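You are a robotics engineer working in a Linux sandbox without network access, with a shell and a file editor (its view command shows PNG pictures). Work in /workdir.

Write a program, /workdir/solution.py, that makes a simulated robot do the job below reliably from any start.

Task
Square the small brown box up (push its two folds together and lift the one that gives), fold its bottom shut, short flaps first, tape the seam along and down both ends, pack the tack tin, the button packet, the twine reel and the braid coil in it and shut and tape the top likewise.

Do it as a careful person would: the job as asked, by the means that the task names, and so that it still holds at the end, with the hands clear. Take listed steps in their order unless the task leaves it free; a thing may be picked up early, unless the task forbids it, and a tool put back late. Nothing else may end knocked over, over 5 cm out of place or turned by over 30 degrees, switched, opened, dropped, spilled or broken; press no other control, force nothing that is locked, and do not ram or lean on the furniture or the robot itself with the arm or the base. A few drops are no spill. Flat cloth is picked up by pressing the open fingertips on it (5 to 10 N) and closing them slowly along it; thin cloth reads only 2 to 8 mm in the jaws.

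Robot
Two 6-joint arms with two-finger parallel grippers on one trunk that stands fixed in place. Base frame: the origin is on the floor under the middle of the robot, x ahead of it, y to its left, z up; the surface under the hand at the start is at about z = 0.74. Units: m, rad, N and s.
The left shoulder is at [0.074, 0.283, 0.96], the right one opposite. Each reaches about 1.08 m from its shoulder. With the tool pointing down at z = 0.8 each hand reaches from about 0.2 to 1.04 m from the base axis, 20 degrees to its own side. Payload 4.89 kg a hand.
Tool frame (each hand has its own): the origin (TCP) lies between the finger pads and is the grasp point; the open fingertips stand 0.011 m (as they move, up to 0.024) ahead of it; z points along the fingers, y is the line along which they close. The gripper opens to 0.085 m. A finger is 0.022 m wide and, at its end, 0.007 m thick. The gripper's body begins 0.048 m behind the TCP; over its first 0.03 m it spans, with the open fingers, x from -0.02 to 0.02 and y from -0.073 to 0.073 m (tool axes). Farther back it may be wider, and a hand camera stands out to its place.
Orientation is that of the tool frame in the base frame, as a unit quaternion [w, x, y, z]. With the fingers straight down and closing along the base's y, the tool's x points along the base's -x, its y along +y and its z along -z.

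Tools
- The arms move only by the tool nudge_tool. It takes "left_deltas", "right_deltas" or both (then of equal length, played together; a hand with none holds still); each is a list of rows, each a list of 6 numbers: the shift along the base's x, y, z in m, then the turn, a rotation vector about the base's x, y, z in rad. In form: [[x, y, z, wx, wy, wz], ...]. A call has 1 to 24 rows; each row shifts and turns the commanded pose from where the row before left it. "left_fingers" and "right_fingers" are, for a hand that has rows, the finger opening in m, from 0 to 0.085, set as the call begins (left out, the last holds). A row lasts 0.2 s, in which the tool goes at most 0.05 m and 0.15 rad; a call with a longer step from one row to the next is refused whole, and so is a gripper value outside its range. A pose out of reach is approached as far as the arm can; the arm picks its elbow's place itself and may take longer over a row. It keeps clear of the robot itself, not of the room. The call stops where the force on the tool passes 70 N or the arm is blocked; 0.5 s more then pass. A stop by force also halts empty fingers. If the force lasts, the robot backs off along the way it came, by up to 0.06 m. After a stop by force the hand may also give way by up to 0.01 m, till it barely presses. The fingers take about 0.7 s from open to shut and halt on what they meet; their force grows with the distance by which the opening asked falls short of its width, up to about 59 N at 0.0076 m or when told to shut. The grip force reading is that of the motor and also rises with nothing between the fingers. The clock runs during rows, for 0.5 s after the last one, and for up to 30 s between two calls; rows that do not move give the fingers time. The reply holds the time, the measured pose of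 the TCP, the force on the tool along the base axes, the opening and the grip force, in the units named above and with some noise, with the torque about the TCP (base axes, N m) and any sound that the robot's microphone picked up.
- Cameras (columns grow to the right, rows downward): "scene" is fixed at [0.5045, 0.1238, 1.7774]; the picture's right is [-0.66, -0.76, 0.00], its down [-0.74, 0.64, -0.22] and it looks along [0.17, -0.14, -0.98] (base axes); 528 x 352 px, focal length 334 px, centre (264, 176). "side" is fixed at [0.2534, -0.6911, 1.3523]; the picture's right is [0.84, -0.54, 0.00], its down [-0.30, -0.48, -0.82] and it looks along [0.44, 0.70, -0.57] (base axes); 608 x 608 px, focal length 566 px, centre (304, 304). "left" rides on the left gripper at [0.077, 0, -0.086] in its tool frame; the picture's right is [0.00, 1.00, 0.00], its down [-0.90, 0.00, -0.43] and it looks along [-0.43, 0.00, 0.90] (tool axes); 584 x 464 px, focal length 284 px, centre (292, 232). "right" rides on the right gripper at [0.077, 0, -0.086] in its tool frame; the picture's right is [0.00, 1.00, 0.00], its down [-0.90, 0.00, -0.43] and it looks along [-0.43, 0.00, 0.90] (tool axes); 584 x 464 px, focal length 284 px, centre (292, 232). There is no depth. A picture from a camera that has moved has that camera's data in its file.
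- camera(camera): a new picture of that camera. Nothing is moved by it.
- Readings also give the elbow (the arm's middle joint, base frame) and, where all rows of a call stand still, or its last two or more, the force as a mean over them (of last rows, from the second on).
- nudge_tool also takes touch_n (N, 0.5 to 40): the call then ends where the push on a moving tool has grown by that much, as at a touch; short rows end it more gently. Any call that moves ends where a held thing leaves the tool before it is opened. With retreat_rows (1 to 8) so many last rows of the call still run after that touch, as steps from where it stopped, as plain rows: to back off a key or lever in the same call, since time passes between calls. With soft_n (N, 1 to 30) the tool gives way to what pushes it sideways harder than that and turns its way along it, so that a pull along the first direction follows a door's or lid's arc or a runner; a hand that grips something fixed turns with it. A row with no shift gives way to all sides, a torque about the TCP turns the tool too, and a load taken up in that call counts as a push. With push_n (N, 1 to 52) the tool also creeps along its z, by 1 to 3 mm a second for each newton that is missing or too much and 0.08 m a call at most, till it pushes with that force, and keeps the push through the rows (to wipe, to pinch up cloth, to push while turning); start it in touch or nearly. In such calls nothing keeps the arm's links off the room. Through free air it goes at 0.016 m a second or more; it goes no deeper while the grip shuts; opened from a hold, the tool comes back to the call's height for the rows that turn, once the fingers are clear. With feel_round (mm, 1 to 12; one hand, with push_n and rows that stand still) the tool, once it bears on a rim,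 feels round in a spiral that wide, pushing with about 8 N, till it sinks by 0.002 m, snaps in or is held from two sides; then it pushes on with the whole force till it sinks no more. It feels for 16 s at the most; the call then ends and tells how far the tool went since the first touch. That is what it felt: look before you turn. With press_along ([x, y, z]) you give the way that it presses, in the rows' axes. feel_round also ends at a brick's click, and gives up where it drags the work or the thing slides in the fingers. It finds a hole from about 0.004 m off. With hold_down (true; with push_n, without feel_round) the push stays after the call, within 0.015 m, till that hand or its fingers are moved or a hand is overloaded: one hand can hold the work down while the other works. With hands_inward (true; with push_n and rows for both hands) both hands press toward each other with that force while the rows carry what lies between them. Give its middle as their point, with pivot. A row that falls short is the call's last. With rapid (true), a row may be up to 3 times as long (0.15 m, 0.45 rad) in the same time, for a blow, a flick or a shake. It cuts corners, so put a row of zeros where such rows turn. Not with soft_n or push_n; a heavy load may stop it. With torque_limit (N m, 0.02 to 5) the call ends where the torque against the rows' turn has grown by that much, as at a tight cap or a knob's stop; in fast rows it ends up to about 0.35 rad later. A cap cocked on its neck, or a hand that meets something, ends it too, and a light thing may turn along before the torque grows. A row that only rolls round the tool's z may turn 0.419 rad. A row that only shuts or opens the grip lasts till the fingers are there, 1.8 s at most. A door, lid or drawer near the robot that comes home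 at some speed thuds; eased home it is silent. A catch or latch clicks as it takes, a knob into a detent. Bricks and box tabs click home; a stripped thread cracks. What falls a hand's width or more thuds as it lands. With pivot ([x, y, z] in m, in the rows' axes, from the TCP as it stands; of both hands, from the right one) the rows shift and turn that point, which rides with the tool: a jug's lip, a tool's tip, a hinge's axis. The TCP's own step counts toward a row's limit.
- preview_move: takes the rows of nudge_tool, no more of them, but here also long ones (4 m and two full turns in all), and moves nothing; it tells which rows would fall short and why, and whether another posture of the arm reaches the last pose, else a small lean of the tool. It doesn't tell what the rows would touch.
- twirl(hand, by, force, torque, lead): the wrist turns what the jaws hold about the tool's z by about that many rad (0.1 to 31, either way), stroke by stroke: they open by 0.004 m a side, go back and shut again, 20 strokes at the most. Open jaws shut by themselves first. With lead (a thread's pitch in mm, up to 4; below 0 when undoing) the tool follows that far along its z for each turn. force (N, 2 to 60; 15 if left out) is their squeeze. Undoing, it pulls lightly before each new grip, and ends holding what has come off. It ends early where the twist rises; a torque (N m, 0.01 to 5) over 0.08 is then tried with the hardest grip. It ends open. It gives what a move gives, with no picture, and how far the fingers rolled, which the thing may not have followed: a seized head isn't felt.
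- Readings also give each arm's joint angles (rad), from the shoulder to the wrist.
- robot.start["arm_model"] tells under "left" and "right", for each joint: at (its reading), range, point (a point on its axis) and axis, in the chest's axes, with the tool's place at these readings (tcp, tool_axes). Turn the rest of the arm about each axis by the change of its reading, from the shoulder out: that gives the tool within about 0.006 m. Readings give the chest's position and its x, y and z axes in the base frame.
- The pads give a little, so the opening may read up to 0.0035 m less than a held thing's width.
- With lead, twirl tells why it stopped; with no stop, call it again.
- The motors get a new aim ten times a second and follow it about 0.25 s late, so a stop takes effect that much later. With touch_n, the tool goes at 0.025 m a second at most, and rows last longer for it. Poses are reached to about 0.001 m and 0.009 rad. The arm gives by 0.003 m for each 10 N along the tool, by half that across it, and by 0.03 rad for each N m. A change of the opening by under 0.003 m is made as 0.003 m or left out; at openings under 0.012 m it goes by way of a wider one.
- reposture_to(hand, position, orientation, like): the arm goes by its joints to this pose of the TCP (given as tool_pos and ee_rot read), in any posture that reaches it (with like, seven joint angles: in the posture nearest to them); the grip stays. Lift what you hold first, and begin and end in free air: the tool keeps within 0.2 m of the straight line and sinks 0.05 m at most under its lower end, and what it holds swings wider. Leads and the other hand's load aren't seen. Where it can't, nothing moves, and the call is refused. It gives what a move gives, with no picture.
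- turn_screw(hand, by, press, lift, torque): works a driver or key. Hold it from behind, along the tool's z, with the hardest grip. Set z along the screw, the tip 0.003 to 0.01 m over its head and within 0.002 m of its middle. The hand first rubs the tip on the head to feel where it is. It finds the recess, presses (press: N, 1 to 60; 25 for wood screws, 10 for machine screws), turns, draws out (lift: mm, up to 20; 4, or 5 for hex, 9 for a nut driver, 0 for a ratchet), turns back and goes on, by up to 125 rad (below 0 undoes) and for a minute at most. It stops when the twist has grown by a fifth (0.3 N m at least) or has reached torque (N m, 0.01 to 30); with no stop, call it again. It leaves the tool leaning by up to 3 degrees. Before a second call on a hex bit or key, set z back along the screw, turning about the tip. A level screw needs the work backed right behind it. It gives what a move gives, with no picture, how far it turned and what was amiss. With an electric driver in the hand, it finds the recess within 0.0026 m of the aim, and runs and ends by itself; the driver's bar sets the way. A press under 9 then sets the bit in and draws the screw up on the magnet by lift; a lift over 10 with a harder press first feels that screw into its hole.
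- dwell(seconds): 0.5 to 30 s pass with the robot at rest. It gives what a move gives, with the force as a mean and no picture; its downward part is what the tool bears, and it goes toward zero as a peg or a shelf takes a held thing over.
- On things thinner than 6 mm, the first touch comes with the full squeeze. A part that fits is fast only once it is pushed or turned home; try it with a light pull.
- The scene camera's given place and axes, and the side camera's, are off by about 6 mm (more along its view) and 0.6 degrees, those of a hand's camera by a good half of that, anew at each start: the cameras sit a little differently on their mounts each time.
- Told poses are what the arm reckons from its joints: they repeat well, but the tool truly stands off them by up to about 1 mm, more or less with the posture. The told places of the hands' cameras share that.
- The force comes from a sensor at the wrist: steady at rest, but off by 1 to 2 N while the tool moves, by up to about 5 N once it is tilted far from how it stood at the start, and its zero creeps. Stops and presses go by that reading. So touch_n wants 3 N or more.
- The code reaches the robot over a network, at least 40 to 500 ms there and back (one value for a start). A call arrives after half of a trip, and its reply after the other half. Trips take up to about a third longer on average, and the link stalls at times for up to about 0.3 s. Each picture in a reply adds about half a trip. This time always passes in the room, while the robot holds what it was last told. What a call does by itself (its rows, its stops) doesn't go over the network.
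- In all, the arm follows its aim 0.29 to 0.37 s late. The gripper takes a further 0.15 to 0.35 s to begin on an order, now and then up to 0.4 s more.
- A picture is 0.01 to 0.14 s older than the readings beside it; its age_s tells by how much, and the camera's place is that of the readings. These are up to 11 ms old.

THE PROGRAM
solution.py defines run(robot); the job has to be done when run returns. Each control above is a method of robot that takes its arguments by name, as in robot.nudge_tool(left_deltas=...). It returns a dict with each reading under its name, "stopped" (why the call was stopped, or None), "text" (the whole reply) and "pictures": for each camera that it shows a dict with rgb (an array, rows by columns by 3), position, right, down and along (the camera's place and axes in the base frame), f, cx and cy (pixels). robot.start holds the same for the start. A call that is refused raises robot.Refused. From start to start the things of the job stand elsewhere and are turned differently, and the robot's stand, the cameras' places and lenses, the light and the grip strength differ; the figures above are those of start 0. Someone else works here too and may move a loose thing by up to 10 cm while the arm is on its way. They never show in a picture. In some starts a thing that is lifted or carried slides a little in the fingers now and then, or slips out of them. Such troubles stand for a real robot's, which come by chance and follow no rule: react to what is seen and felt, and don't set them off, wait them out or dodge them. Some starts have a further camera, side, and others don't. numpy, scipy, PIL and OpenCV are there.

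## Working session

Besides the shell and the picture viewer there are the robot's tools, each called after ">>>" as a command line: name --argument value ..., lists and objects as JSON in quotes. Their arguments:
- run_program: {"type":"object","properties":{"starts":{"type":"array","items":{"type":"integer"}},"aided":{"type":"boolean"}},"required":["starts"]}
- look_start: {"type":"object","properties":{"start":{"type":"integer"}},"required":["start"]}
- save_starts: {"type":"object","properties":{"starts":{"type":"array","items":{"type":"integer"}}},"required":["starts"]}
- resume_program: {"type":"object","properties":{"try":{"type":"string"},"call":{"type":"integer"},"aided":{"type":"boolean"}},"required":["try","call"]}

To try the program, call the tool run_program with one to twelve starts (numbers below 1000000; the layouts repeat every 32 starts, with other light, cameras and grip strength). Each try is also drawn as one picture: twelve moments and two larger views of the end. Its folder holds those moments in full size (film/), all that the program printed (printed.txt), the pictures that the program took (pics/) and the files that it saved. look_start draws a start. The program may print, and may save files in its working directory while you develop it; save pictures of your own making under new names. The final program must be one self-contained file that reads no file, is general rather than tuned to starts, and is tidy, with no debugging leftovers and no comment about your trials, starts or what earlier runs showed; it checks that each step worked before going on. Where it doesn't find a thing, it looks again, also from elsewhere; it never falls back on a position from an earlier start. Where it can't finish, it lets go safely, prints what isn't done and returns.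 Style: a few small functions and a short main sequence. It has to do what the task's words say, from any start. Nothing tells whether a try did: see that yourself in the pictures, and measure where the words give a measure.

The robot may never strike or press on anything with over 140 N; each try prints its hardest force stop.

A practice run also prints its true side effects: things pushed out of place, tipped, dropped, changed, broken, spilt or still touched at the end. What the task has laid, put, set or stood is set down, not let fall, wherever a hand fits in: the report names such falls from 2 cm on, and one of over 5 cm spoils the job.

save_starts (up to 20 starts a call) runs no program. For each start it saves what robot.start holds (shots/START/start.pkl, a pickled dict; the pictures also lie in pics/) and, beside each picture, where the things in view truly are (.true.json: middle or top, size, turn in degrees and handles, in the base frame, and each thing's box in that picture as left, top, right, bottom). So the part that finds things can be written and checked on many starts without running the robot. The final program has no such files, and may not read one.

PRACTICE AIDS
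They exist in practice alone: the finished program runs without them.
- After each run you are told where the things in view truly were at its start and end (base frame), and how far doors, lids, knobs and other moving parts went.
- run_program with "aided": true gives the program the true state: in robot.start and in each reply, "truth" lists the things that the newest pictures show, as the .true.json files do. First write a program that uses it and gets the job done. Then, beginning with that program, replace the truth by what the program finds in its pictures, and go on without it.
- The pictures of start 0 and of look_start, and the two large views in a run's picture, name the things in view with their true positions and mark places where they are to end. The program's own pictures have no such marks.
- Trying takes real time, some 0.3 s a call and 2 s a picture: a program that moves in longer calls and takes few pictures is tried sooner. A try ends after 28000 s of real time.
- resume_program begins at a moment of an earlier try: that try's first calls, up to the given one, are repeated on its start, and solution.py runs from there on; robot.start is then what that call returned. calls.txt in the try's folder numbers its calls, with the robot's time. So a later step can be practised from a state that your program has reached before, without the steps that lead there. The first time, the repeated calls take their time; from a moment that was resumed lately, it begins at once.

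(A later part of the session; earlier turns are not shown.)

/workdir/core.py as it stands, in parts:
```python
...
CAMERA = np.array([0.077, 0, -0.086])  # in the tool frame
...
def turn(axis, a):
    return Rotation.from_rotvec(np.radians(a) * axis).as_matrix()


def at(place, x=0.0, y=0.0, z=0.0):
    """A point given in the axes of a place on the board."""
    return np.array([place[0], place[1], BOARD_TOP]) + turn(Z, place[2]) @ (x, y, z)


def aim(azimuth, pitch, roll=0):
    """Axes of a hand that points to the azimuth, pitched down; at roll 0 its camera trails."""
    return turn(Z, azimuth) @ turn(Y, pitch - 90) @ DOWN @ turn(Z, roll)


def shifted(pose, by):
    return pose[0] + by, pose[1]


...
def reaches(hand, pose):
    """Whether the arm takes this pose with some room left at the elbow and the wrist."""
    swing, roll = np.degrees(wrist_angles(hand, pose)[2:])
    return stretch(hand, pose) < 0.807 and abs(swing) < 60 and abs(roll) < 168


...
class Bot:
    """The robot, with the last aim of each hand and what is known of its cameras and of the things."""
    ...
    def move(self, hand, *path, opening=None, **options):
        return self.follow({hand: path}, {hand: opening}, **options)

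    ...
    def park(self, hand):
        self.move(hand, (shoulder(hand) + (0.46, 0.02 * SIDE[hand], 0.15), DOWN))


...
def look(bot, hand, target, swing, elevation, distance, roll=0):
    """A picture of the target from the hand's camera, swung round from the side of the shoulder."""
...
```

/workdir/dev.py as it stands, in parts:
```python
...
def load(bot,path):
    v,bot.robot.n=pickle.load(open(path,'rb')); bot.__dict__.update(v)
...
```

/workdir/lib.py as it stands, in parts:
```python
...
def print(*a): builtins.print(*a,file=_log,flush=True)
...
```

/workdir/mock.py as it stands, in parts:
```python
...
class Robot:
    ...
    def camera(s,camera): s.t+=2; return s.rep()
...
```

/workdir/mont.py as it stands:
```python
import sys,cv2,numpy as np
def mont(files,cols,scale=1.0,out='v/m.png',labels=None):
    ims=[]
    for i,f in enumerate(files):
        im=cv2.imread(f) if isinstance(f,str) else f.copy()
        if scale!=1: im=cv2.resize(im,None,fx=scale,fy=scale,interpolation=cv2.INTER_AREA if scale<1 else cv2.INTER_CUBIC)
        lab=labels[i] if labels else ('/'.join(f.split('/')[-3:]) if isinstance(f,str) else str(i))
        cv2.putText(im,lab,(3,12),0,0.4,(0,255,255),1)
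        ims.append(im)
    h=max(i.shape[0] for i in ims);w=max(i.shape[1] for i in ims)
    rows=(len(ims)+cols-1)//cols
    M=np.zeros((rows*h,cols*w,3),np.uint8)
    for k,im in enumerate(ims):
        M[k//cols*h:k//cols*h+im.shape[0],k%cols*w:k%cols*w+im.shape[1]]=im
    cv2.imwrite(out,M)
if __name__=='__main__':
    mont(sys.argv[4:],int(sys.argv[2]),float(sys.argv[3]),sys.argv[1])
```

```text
truly, at the end (base frame, m): small brown box middle [0.663, -0.268, 0.796], turned 149.0 degrees; tack tin middle [0.686, -0.228, 0.764], turned 46.0 degrees; small brown box inside top [0.7, -0.207, 0.754], turned 149.0 degrees; button packet middle [0.72, -0.171, 0.768], turned -32.0 degrees; twine reel middle [0.687, -0.231, 0.798], turned 141.0 degrees; braid coil middle [0.722, -0.174, 0.796], turned 157.0 degrees; small brown box front top flap middle [0.682, -0.238, 0.844], turned to 90.3 degrees (shut 90.0, open 0.0); small brown box right top flap middle [0.643, -0.171, 0.84], turned to 90.0 degrees (shut 90.0, open 0.0); small brown box left top flap middle [0.755, -0.241, 0.84], turned to 90.0 degrees (shut 90.0, open 0.0); small brown box back top flap middle [0.717, -0.174, 0.844], turned to 90.3 degrees (shut 90.0, open 0.0); small brown box right wall middle [0.612, -0.153, 0.796], turned to 88.7 degrees (shut 90.0, open 0.0); red tape gun middle [0.777, -0.453, 0.775], turned -1.0 degrees; small brown box front bottom flap middle [0.682, -0.238, 0.748], turned to 90.0 degrees (shut 90.0, open 0.0); small brown box left wall middle [0.786, -0.259, 0.796], turned to 88.7 degrees (shut 90.0, open 0.0)
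truly, parts that move: small brown box back bottom flap turns from 90 (shut) to 0 (open) degrees: 0 at the start, -1.9 to 90.3 on the way, 90 at the end; small brown box right bottom flap turns from 90 (shut) to 0 (open) degrees: -0 at the start, -0 to 143.8 on the way, 89.7 at the end; small brown box back wall turns from 90 (shut) to 0 (open) degrees: 178 at the start, 45 to 178 on the way, 91.3 at the end; small brown box right wall turns from 90 (shut) to 0 (open) degrees: 2 at the start, 2 to 135 on the way, 88.7 at the end; small brown box front bottom flap turns from 90 (shut) to 0 (open) degrees: 0 at the start, 0 to 90.3 on the way, 90 at the end; small brown box left bottom flap turns from 90 (shut) to 0 (open) degrees: 0 at the start, 0 to 145.7 on the way, 89.7 at the end; small brown box back top flap turns from 90 (shut) to 0 (open) degrees: 0 at the start, -89.9 to 90.3 on the way, 90.3 at the end; small brown box right top flap turns from 90 (shut) to 0 (open) degrees: -0 at the start, -0 to 144.7 on the way, 90 at the end
Trouble: the braid coil is not in the fingers

start 396: the program ran to its end; ended at 1189 s after 428 calls; force stops 0; side effects: none; picture: runs/061_start396/film.png
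truly, at the start (base frame, m): tack tin middle [0.737, -0.127, 0.761], turned -15.0 degrees; small brown box inside top [0.816, -0.277, 0.819], turned -94.0 degrees; button packet middle [0.784, 0.127, 0.761], turned -43.0 degrees; twine reel middle [0.976, -0.084, 0.765], turned -179.0 degrees; braid coil middle [0.959, 0.111, 0.758], turned 87.0 degrees; small brown box back bottom flap middle [0.764, -0.414, 0.757], turned to 0.0 degrees (shut 90.0, open 0.0); small brown box right bottom flap middle [0.766, -0.444, 0.75], turned to -0.0 degrees (shut 90.0, open 0.0); small brown box front bottom flap middle [0.774, -0.274, 0.748], turned to 0.0 degrees (shut 90.0, open 0.0); small brown box left bottom flap middle [0.78, -0.245, 0.754], turned to 0.0 degrees (shut 90.0, open 0.0); small brown box back wall middle [0.848, -0.42, 0.757], turned to 178.0 degrees (shut 90.0, open 0.0); small brown box right wall middle [0.846, -0.45, 0.75], turned to 2.0 degrees (shut 90.0, open 0.0)
truly, at the end (base frame, m): small brown box middle [0.765, -0.304, 0.796], turned 149.0 degrees; tack tin middle [0.784, -0.262, 0.764], turned -38.0 degrees; small brown box inside top [0.802, -0.243, 0.754], turned 149.0 degrees; button packet middle [0.817, -0.219, 0.768], turned 149.0 degrees; twine reel middle [0.784, -0.269, 0.798], turned 144.0 degrees; braid coil middle [0.818, -0.214, 0.796], turned -140.0 degrees; small brown box front top flap middle [0.783, -0.273, 0.844], turned to 90.3 degrees (shut 90.0, open 0.0); small brown box right top flap middle [0.745, -0.207, 0.84], turned to 90.0 degrees (shut 90.0, open 0.0); small brown box right wall middle [0.714, -0.189, 0.796], turned to 88.5 degrees (shut 90.0, open 0.0); yellow air stapler hose coupler middle [0.656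, 0.682, 0.762], turned -82.0 degrees
truly, parts that move: small brown box back bottom flap turns from 90 (shut) to 0 (open) degrees: 0 at the start, -2 to 90.3 on the way, 90 at the end; small brown box right bottom flap turns from 90 (shut) to 0 (open) degrees: -0 at the start, -0 to 145.6 on the way, 89.7 at the end; small brown box front bottom flap turns from 90 (shut) to 0 (open) degrees: 0 at the start, 0 to 90.3 on the way, 90 at the end; small brown box left bottom flap turns from 90 (shut) to 0 (open) degrees: 0 at the start, 0 to 147.2 on the way, 89.7 at the end; small brown box back wall turns from 90 (shut) to 0 (open) degrees: 178 at the start, 45 to 178 on the way, 91.5 at the end; small brown box right wall turns from 90 (shut) to 0 (open) degrees: 2 at the start, 2 to 135 on the way, 88.5 at the end; small brown box left wall turns from 90 (shut) to 0 (open) degrees: 2 at the start, 2 to 135 on the way, 88.5 at the end; small brown box left top flap turns from 90 (shut) to 0 (open) degrees: 0 at the start, -4.6 to 141.8 on the way, 90 at the end
Trouble: the tack tin is not in the fingers

start 405: the program ran to its end; ended at 1023 s after 394 calls; force stops 0; side effects: none; picture: runs/061_start405/film.png
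truly, at the start (base frame, m): small brown box middle [0.719, -0.166, 0.748], turned -89.0 degrees; tack tin middle [0.749, 0.218, 0.759], turned -105.0 degrees; small brown box inside top [0.676, -0.167, 0.819], turned -89.0 degrees; button packet middle [0.624, 0.036, 0.761], turned -65.0 degrees; twine reel middle [0.871, 0.046, 0.765], turned 36.0 degrees; braid coil middle [0.781, 0.124, 0.758], turned -89.0 degrees; small brown box back bottom flap middle [0.636, -0.307, 0.757], turned to 0.0 degrees (shut 90.0, open 0.0); small brown box back wall middle [0.72, -0.306, 0.757], turned to 178.0 degrees (shut 90.0, open 0.0); small brown box front bottom flap middle [0.635, -0.167, 0.748], turned to 0.0 degrees (shut 90.0, open 0.0); packing board middle [0.724, -0.236, 0.743], turned -89.0 degrees; small brown box left bottom flap middle [0.638, -0.137, 0.754], turned to 0.0 degrees (shut 90.0, open 0.0); small brown box left wall middle [0.718, -0.136, 0.754], turned to 2.0 degrees (shut 90.0, open 0.0); small brown box back top flap middle [0.804, -0.306, 0.757], turned to 0.0 degrees (shut 90.0, open 0.0); small brown box front top flap middle [0.802, -0.166, 0.748], turned to 0.0 degrees (shut 90.0, open 0.0); small brown box left top flap middle [0.798, -0.136, 0.754], turned to 0.0 degrees (shut 90.0, open 0.0); red tape gun middle [0.726, -0.561, 0.775], turned 1.0 degrees
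truly, at the end (base frame, m): small brown box middle [0.642, -0.262, 0.796], turned 149.0 degrees; tack tin middle [0.667, -0.215, 0.764], turned -106.0 degrees; small brown box inside top [0.679, -0.2, 0.754], turned 149.0 degrees; button packet middle [0.698, -0.171, 0.768], turned -31.0 degrees; twine reel middle [0.664, -0.225, 0.798], turned -5.0 degrees; braid coil middle [0.693, -0.177, 0.796], turned 46.0 degrees; small brown box front top flap middle [0.661, -0.231, 0.844], turned to 90.3 degrees (shut 90.0, open 0.0); small brown box right top flap middle [0.622, -0.166, 0.84], turned to 90.0 degrees (shut 90.0, open 0.0); small brown box left top flap middle [0.735, -0.234, 0.84], turned to 90.0 degrees (shut 90.0, open 0.0); small brown box back top flap middle [0.696, -0.168, 0.844], turned to 90.3 degrees (shut 90.0, open 0.0); yellow air stapler magazine slide middle [0.615, 0.668, 0.762], slid to 0.0 (shut 0.0, open 0.11); red tape gun middle [0.733, -0.561, 0.775], turned 0.0 degrees; small brown box right wall middle [0.591, -0.148, 0.796], turned to 89.3 degrees (shut 90.0, open 0.0); small brown box front bottom flap middle [0.661, -0.231, 0.748], turned to 90.0 degrees (shut 90.0, open 0.0); small brown box left wall middle [0.766, -0.252, 0.796], turned to 89.3 degrees (shut 90.0, open 0.0)
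truly, parts that move: small brown box back bottom flap turns from 90 (shut) to 0 (open) degrees: 0 at the start, -1.8 to 90.3 on the way, 90 at the end; small brown box back wall turns from 90 (shut) to 0 (open) degrees: 178 at the start, 45 to 178 on the way, 90.7 at the end; small brown box front bottom flap turns from 90 (shut) to 0 (open) degrees: 0 at the start, 0 to 90.3 on the way, 90 at the end; small brown box left bottom flap turns from 90 (shut) to 0 (open) degrees: 0 at the start, 0 to 145.8 on the way, 89.7 at the end; small brown box left wall turns from 90 (shut) to 0 (open) degrees: 2 at the start, 2 to 135 on the way, 89.3 at the end; small brown box back top flap turns from 90 (shut) to 0 (open) degrees: 0 at the start, -89.5 to 90.3 on the way, 90.3 at the end; small brown box front top flap turns from 90 (shut) to 0 (open) degrees: 0 at the start, -93.5 to 90.3 on the way, 90.3 at the end; small brown box left top flap turns from 90 (shut) to 0 (open) degrees: 0 at the start, -4.7 to 143.4 on the way, 90 at the end
```

```bash
cd /workdir; python3 - <<'E'
import glob,json,cv2,numpy as np
from mont import mont
ims=[];labs=[]
def crop(f,y0):
    im=cv2.imread(f)[y0:y0+250,160:420][::-1,::-1].copy(); return np.clip(im*(120/im.mean()),0,255).astype(np.uint8)
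ds=sorted(glob.glob('runs/061_start*'))
for d in ds:
    fs=sorted(glob.glob(d+'/pics/*_right.png')); J=[json.load(open(f[:-3]+'json')) for f in fs]
    hub=[i for i,j in enumerate(J) if abs(j['along'][2])<0.15 and j['position'][2]>0.97]
    ims.append(crop(fs[hub[-1]+1],35)); labs.append(d[-3:]+' bottom')
for d in ds:
    ims.append(crop(sorted(glob.glob(d+'/pics/*_right.png'))[-1],35)); labs.append(d[-3:]+' top')
mont(ims,6,0.95,'v/m.png',labs)
E
```

```text
(no output)
```

View /workdir/v/m.png

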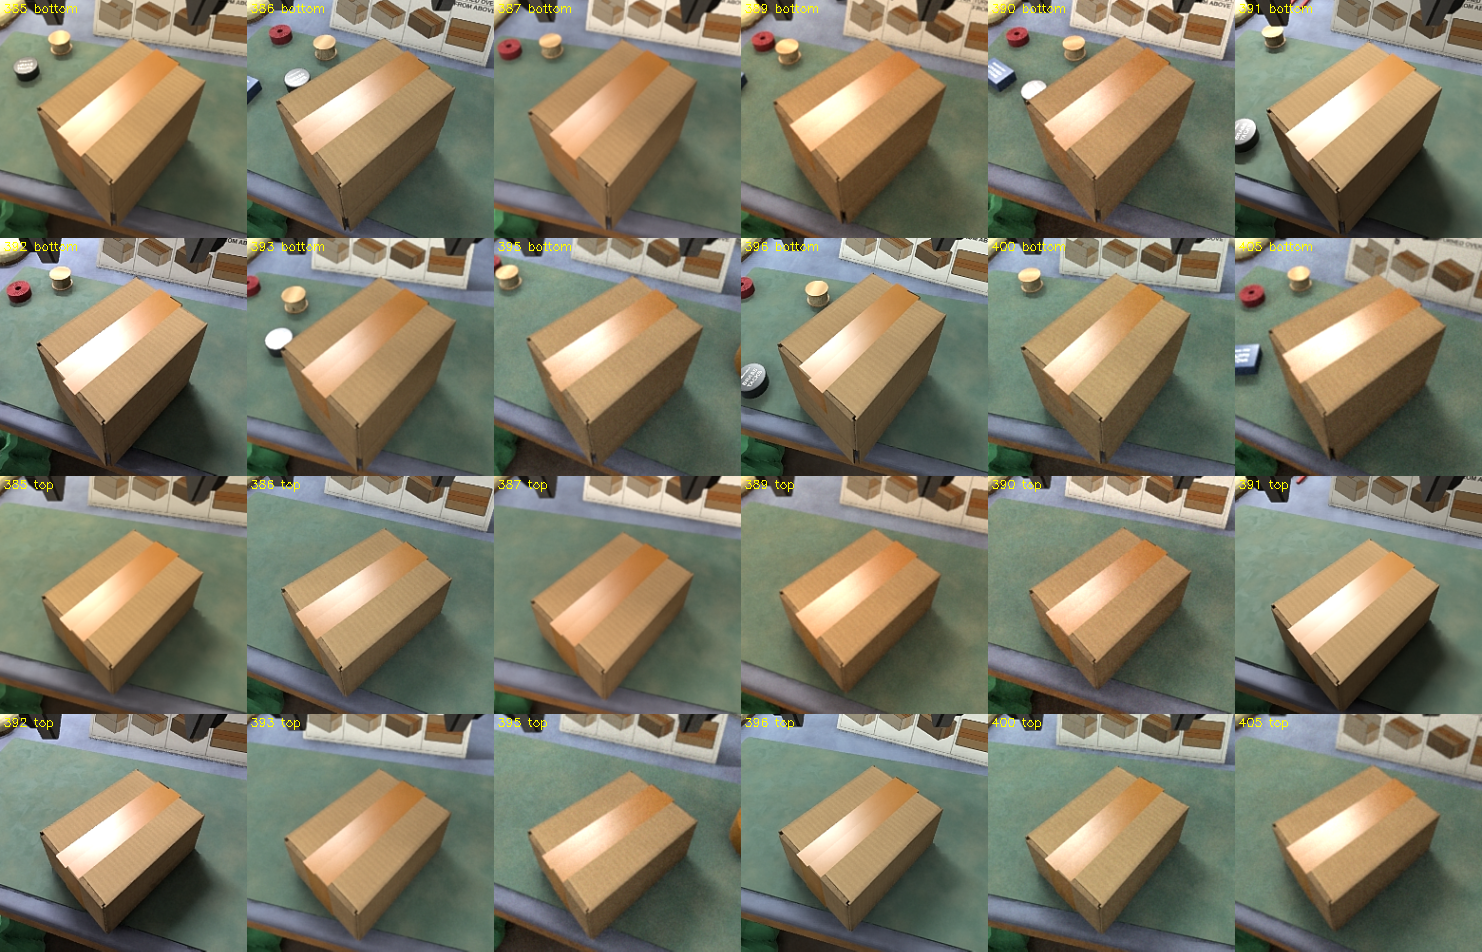

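```bash
cd /workdir && cmp solution.py good_060.py && cmp solution.py core.py && tail -1 runs/061_start392/calls.txt && cat > solution.py <<'E'
import sys; sys.path.insert(0,'/workdir')
from core import *
def run(robot):
    bot=Bot(robot); place=(0.705,-0.231,59); rim=0.097
    bot.park('left'); pic=look(bot,'right',at(place,0,-.1,rim-.03),55,40,0.3); cv2.imwrite('end0.png',pic['rgb'][::-1,::-1,::-1]); bot.park('right')
    # far end: camera beyond it, looking back
    sight=aim(59+90,52); axes=sight@turn(Y,10)
    pose=at(place,0,-.104,0.05)-0.24*sight[:,2]-axes@CAMERA,axes
    print(reaches('right',pose),pose[0])
    bot.move('right',shifted(pose,0.12*Z),pose,rest=1); cv2.imwrite('end2.png',robot.camera(camera='right')['pictures']['right']['rgb'][::-1,::-1,::-1])
    bot.move('right',shifted(pose,0.12*Z)); bot.park('right')
    pic=look(bot,'left',at(place,0,.1,rim-.03),-10,40,0.3); cv2.imwrite('end1.png',pic['rgb'][::-1,::-1,::-1]); bot.park('left')
E
```

```text
444 1183.3 s nudge_tool
```

>>> resume_program --try "061_start392" --call 444

```text
start 392: the program ran to its end; ended at 1212 s after 12 calls; force stops 0; side effects: none; picture: runs/062_start392/film.png
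truly, at the start (base frame, m): small brown box middle [0.775, -0.21, 0.748], turned -90.0 degrees; tack tin middle [0.614, 0.051, 0.761], turned 121.0 degrees; small brown box inside top [0.733, -0.21, 0.819], turned -90.0 degrees; button packet middle [0.752, 0.176, 0.759], turned -169.0 degrees; twine reel middle [0.918, 0.019, 0.765], turned -82.0 degrees; braid coil middle [0.848, 0.101, 0.758], turned 42.0 degrees; small brown box front bottom flap middle [0.691, -0.21, 0.748], turned to 0.0 degrees (shut 90.0, open 0.0); small brown box left bottom flap middle [0.695, -0.18, 0.754], turned to 0.0 degrees (shut 90.0, open 0.0); small brown box back bottom flap middle [0.691, -0.35, 0.757], turned to 0.0 degrees (shut 90.0, open 0.0); small brown box right bottom flap middle [0.695, -0.38, 0.75], turned to -0.0 degrees (shut 90.0, open 0.0); small brown box left wall middle [0.775, -0.18, 0.754], turned to 2.0 degrees (shut 90.0, open 0.0); packing board middle [0.78, -0.28, 0.743], turned -90.0 degrees; small brown box back wall middle [0.775, -0.35, 0.757], turned to 178.0 degrees (shut 90.0, open 0.0); small brown box right wall middle [0.775, -0.38, 0.75], turned to 2.0 degrees (shut 90.0, open 0.0); small brown box left top flap middle [0.855, -0.18, 0.754], turned to 0.0 degrees (shut 90.0, open 0.0); small brown box front top flap middle [0.859, -0.21, 0.748], turned to 0.0 degrees (shut 90.0, open 0.0)
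truly, at the end (base frame, m): small brown box middle [0.668, -0.292, 0.796], turned 149.0 degrees; tack tin middle [0.689, -0.256, 0.764], turned 90.0 degrees; small brown box inside top [0.705, -0.231, 0.754], turned 149.0 degrees; button packet middle [0.721, -0.2, 0.768], turned -32.0 degrees; twine reel middle [0.687, -0.257, 0.798], turned -113.0 degrees; braid coil middle [0.723, -0.199, 0.796], turned 160.0 degrees; small brown box front top flap middle [0.686, -0.262, 0.844], turned to 90.3 degrees (shut 90.0, open 0.0); small brown box right top flap middle [0.647, -0.195, 0.84], turned to 90.0 degrees (shut 90.0, open 0.0); small brown box left top flap middle [0.759, -0.265, 0.84], turned to 90.0 degrees (shut 90.0, open 0.0); small brown box back top flap middle [0.72, -0.198, 0.844], turned to 90.3 degrees (shut 90.0, open 0.0); yellow air stapler magazine slide middle [0.665, 0.618, 0.762], slid to 0.0 (shut 0.0, open 0.11); small brown box right wall middle [0.616, -0.177, 0.796], turned to 88.3 degrees (shut 90.0, open 0.0); small brown box front bottom flap middle [0.686, -0.262, 0.748], turned to 90.0 degrees (shut 90.0, open 0.0); small brown box left wall middle [0.79, -0.283, 0.796], turned to 88.3 degrees (shut 90.0, open 0.0)
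truly, parts that move: small brown box front bottom flap turns from 90 (shut) to 0 (open) degrees: 0 at the start, 0 to 90.3 on the way, 90 at the end; small brown box left bottom flap turns from 90 (shut) to 0 (open) degrees: 0 at the start, 0 to 147.1 on the way, 89.7 at the end; small brown box back bottom flap turns from 90 (shut) to 0 (open) degrees: 0 at the start, -1.9 to 90.3 on the way, 90 at the end; small brown box right bottom flap turns from 90 (shut) to 0 (open) degrees: -0 at the start, -0 to 145 on the way, 89.7 at the end; small brown box left wall turns from 90 (shut) to 0 (open) degrees: 2 at the start, 2 to 135 on the way, 88.3 at the end; small brown box back wall turns from 90 (shut) to 0 (open) degrees: 178 at the start, 45 to 178 on the way, 91.7 at the end; small brown box right wall turns from 90 (shut) to 0 (open) degrees: 2 at the start, 2 to 135 on the way, 88.3 at the end; small brown box left top flap turns from 90 (shut) to 0 (open) degrees: 0 at the start, -4.7 to 143 on the way, 90 at the end
True [ 0.82791542 -0.30485504  0.9453384 ]
```

```bash
cd /workdir && cp good_060.py solution.py && cmp solution.py runs/061_start392/solution.py && echo restored && python3 mont.py v/m.png 2 1 runs/062_start392/end2.png runs/062_start392/end1.png; python3 -m py_compile solution.py && grep -n -E "open\(|pickle|truth|imwrite|start[0-9]|run [0-9]" solution.py; awk 'length>120' solution.py | wc -l; grep -h "Trouble\|Not done" runs/06[01]_start*/printed.txt | sort | uniq -c
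```

```text
restored
0
      5 Trouble: it slipped out of the fingers
      2 Trouble: the braid coil is not in the fingers
      2 Trouble: the tack tin is not in the fingers
      5 Trouble: the tape gun has slid in the fingers
      3 Trouble: the twine reel is not in the fingers
```

View /workdir/v/m.png

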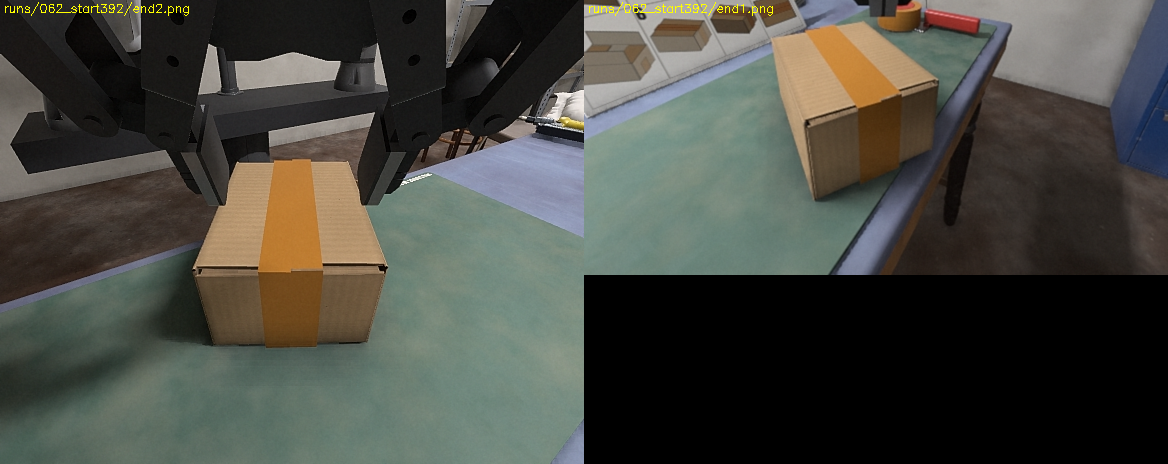

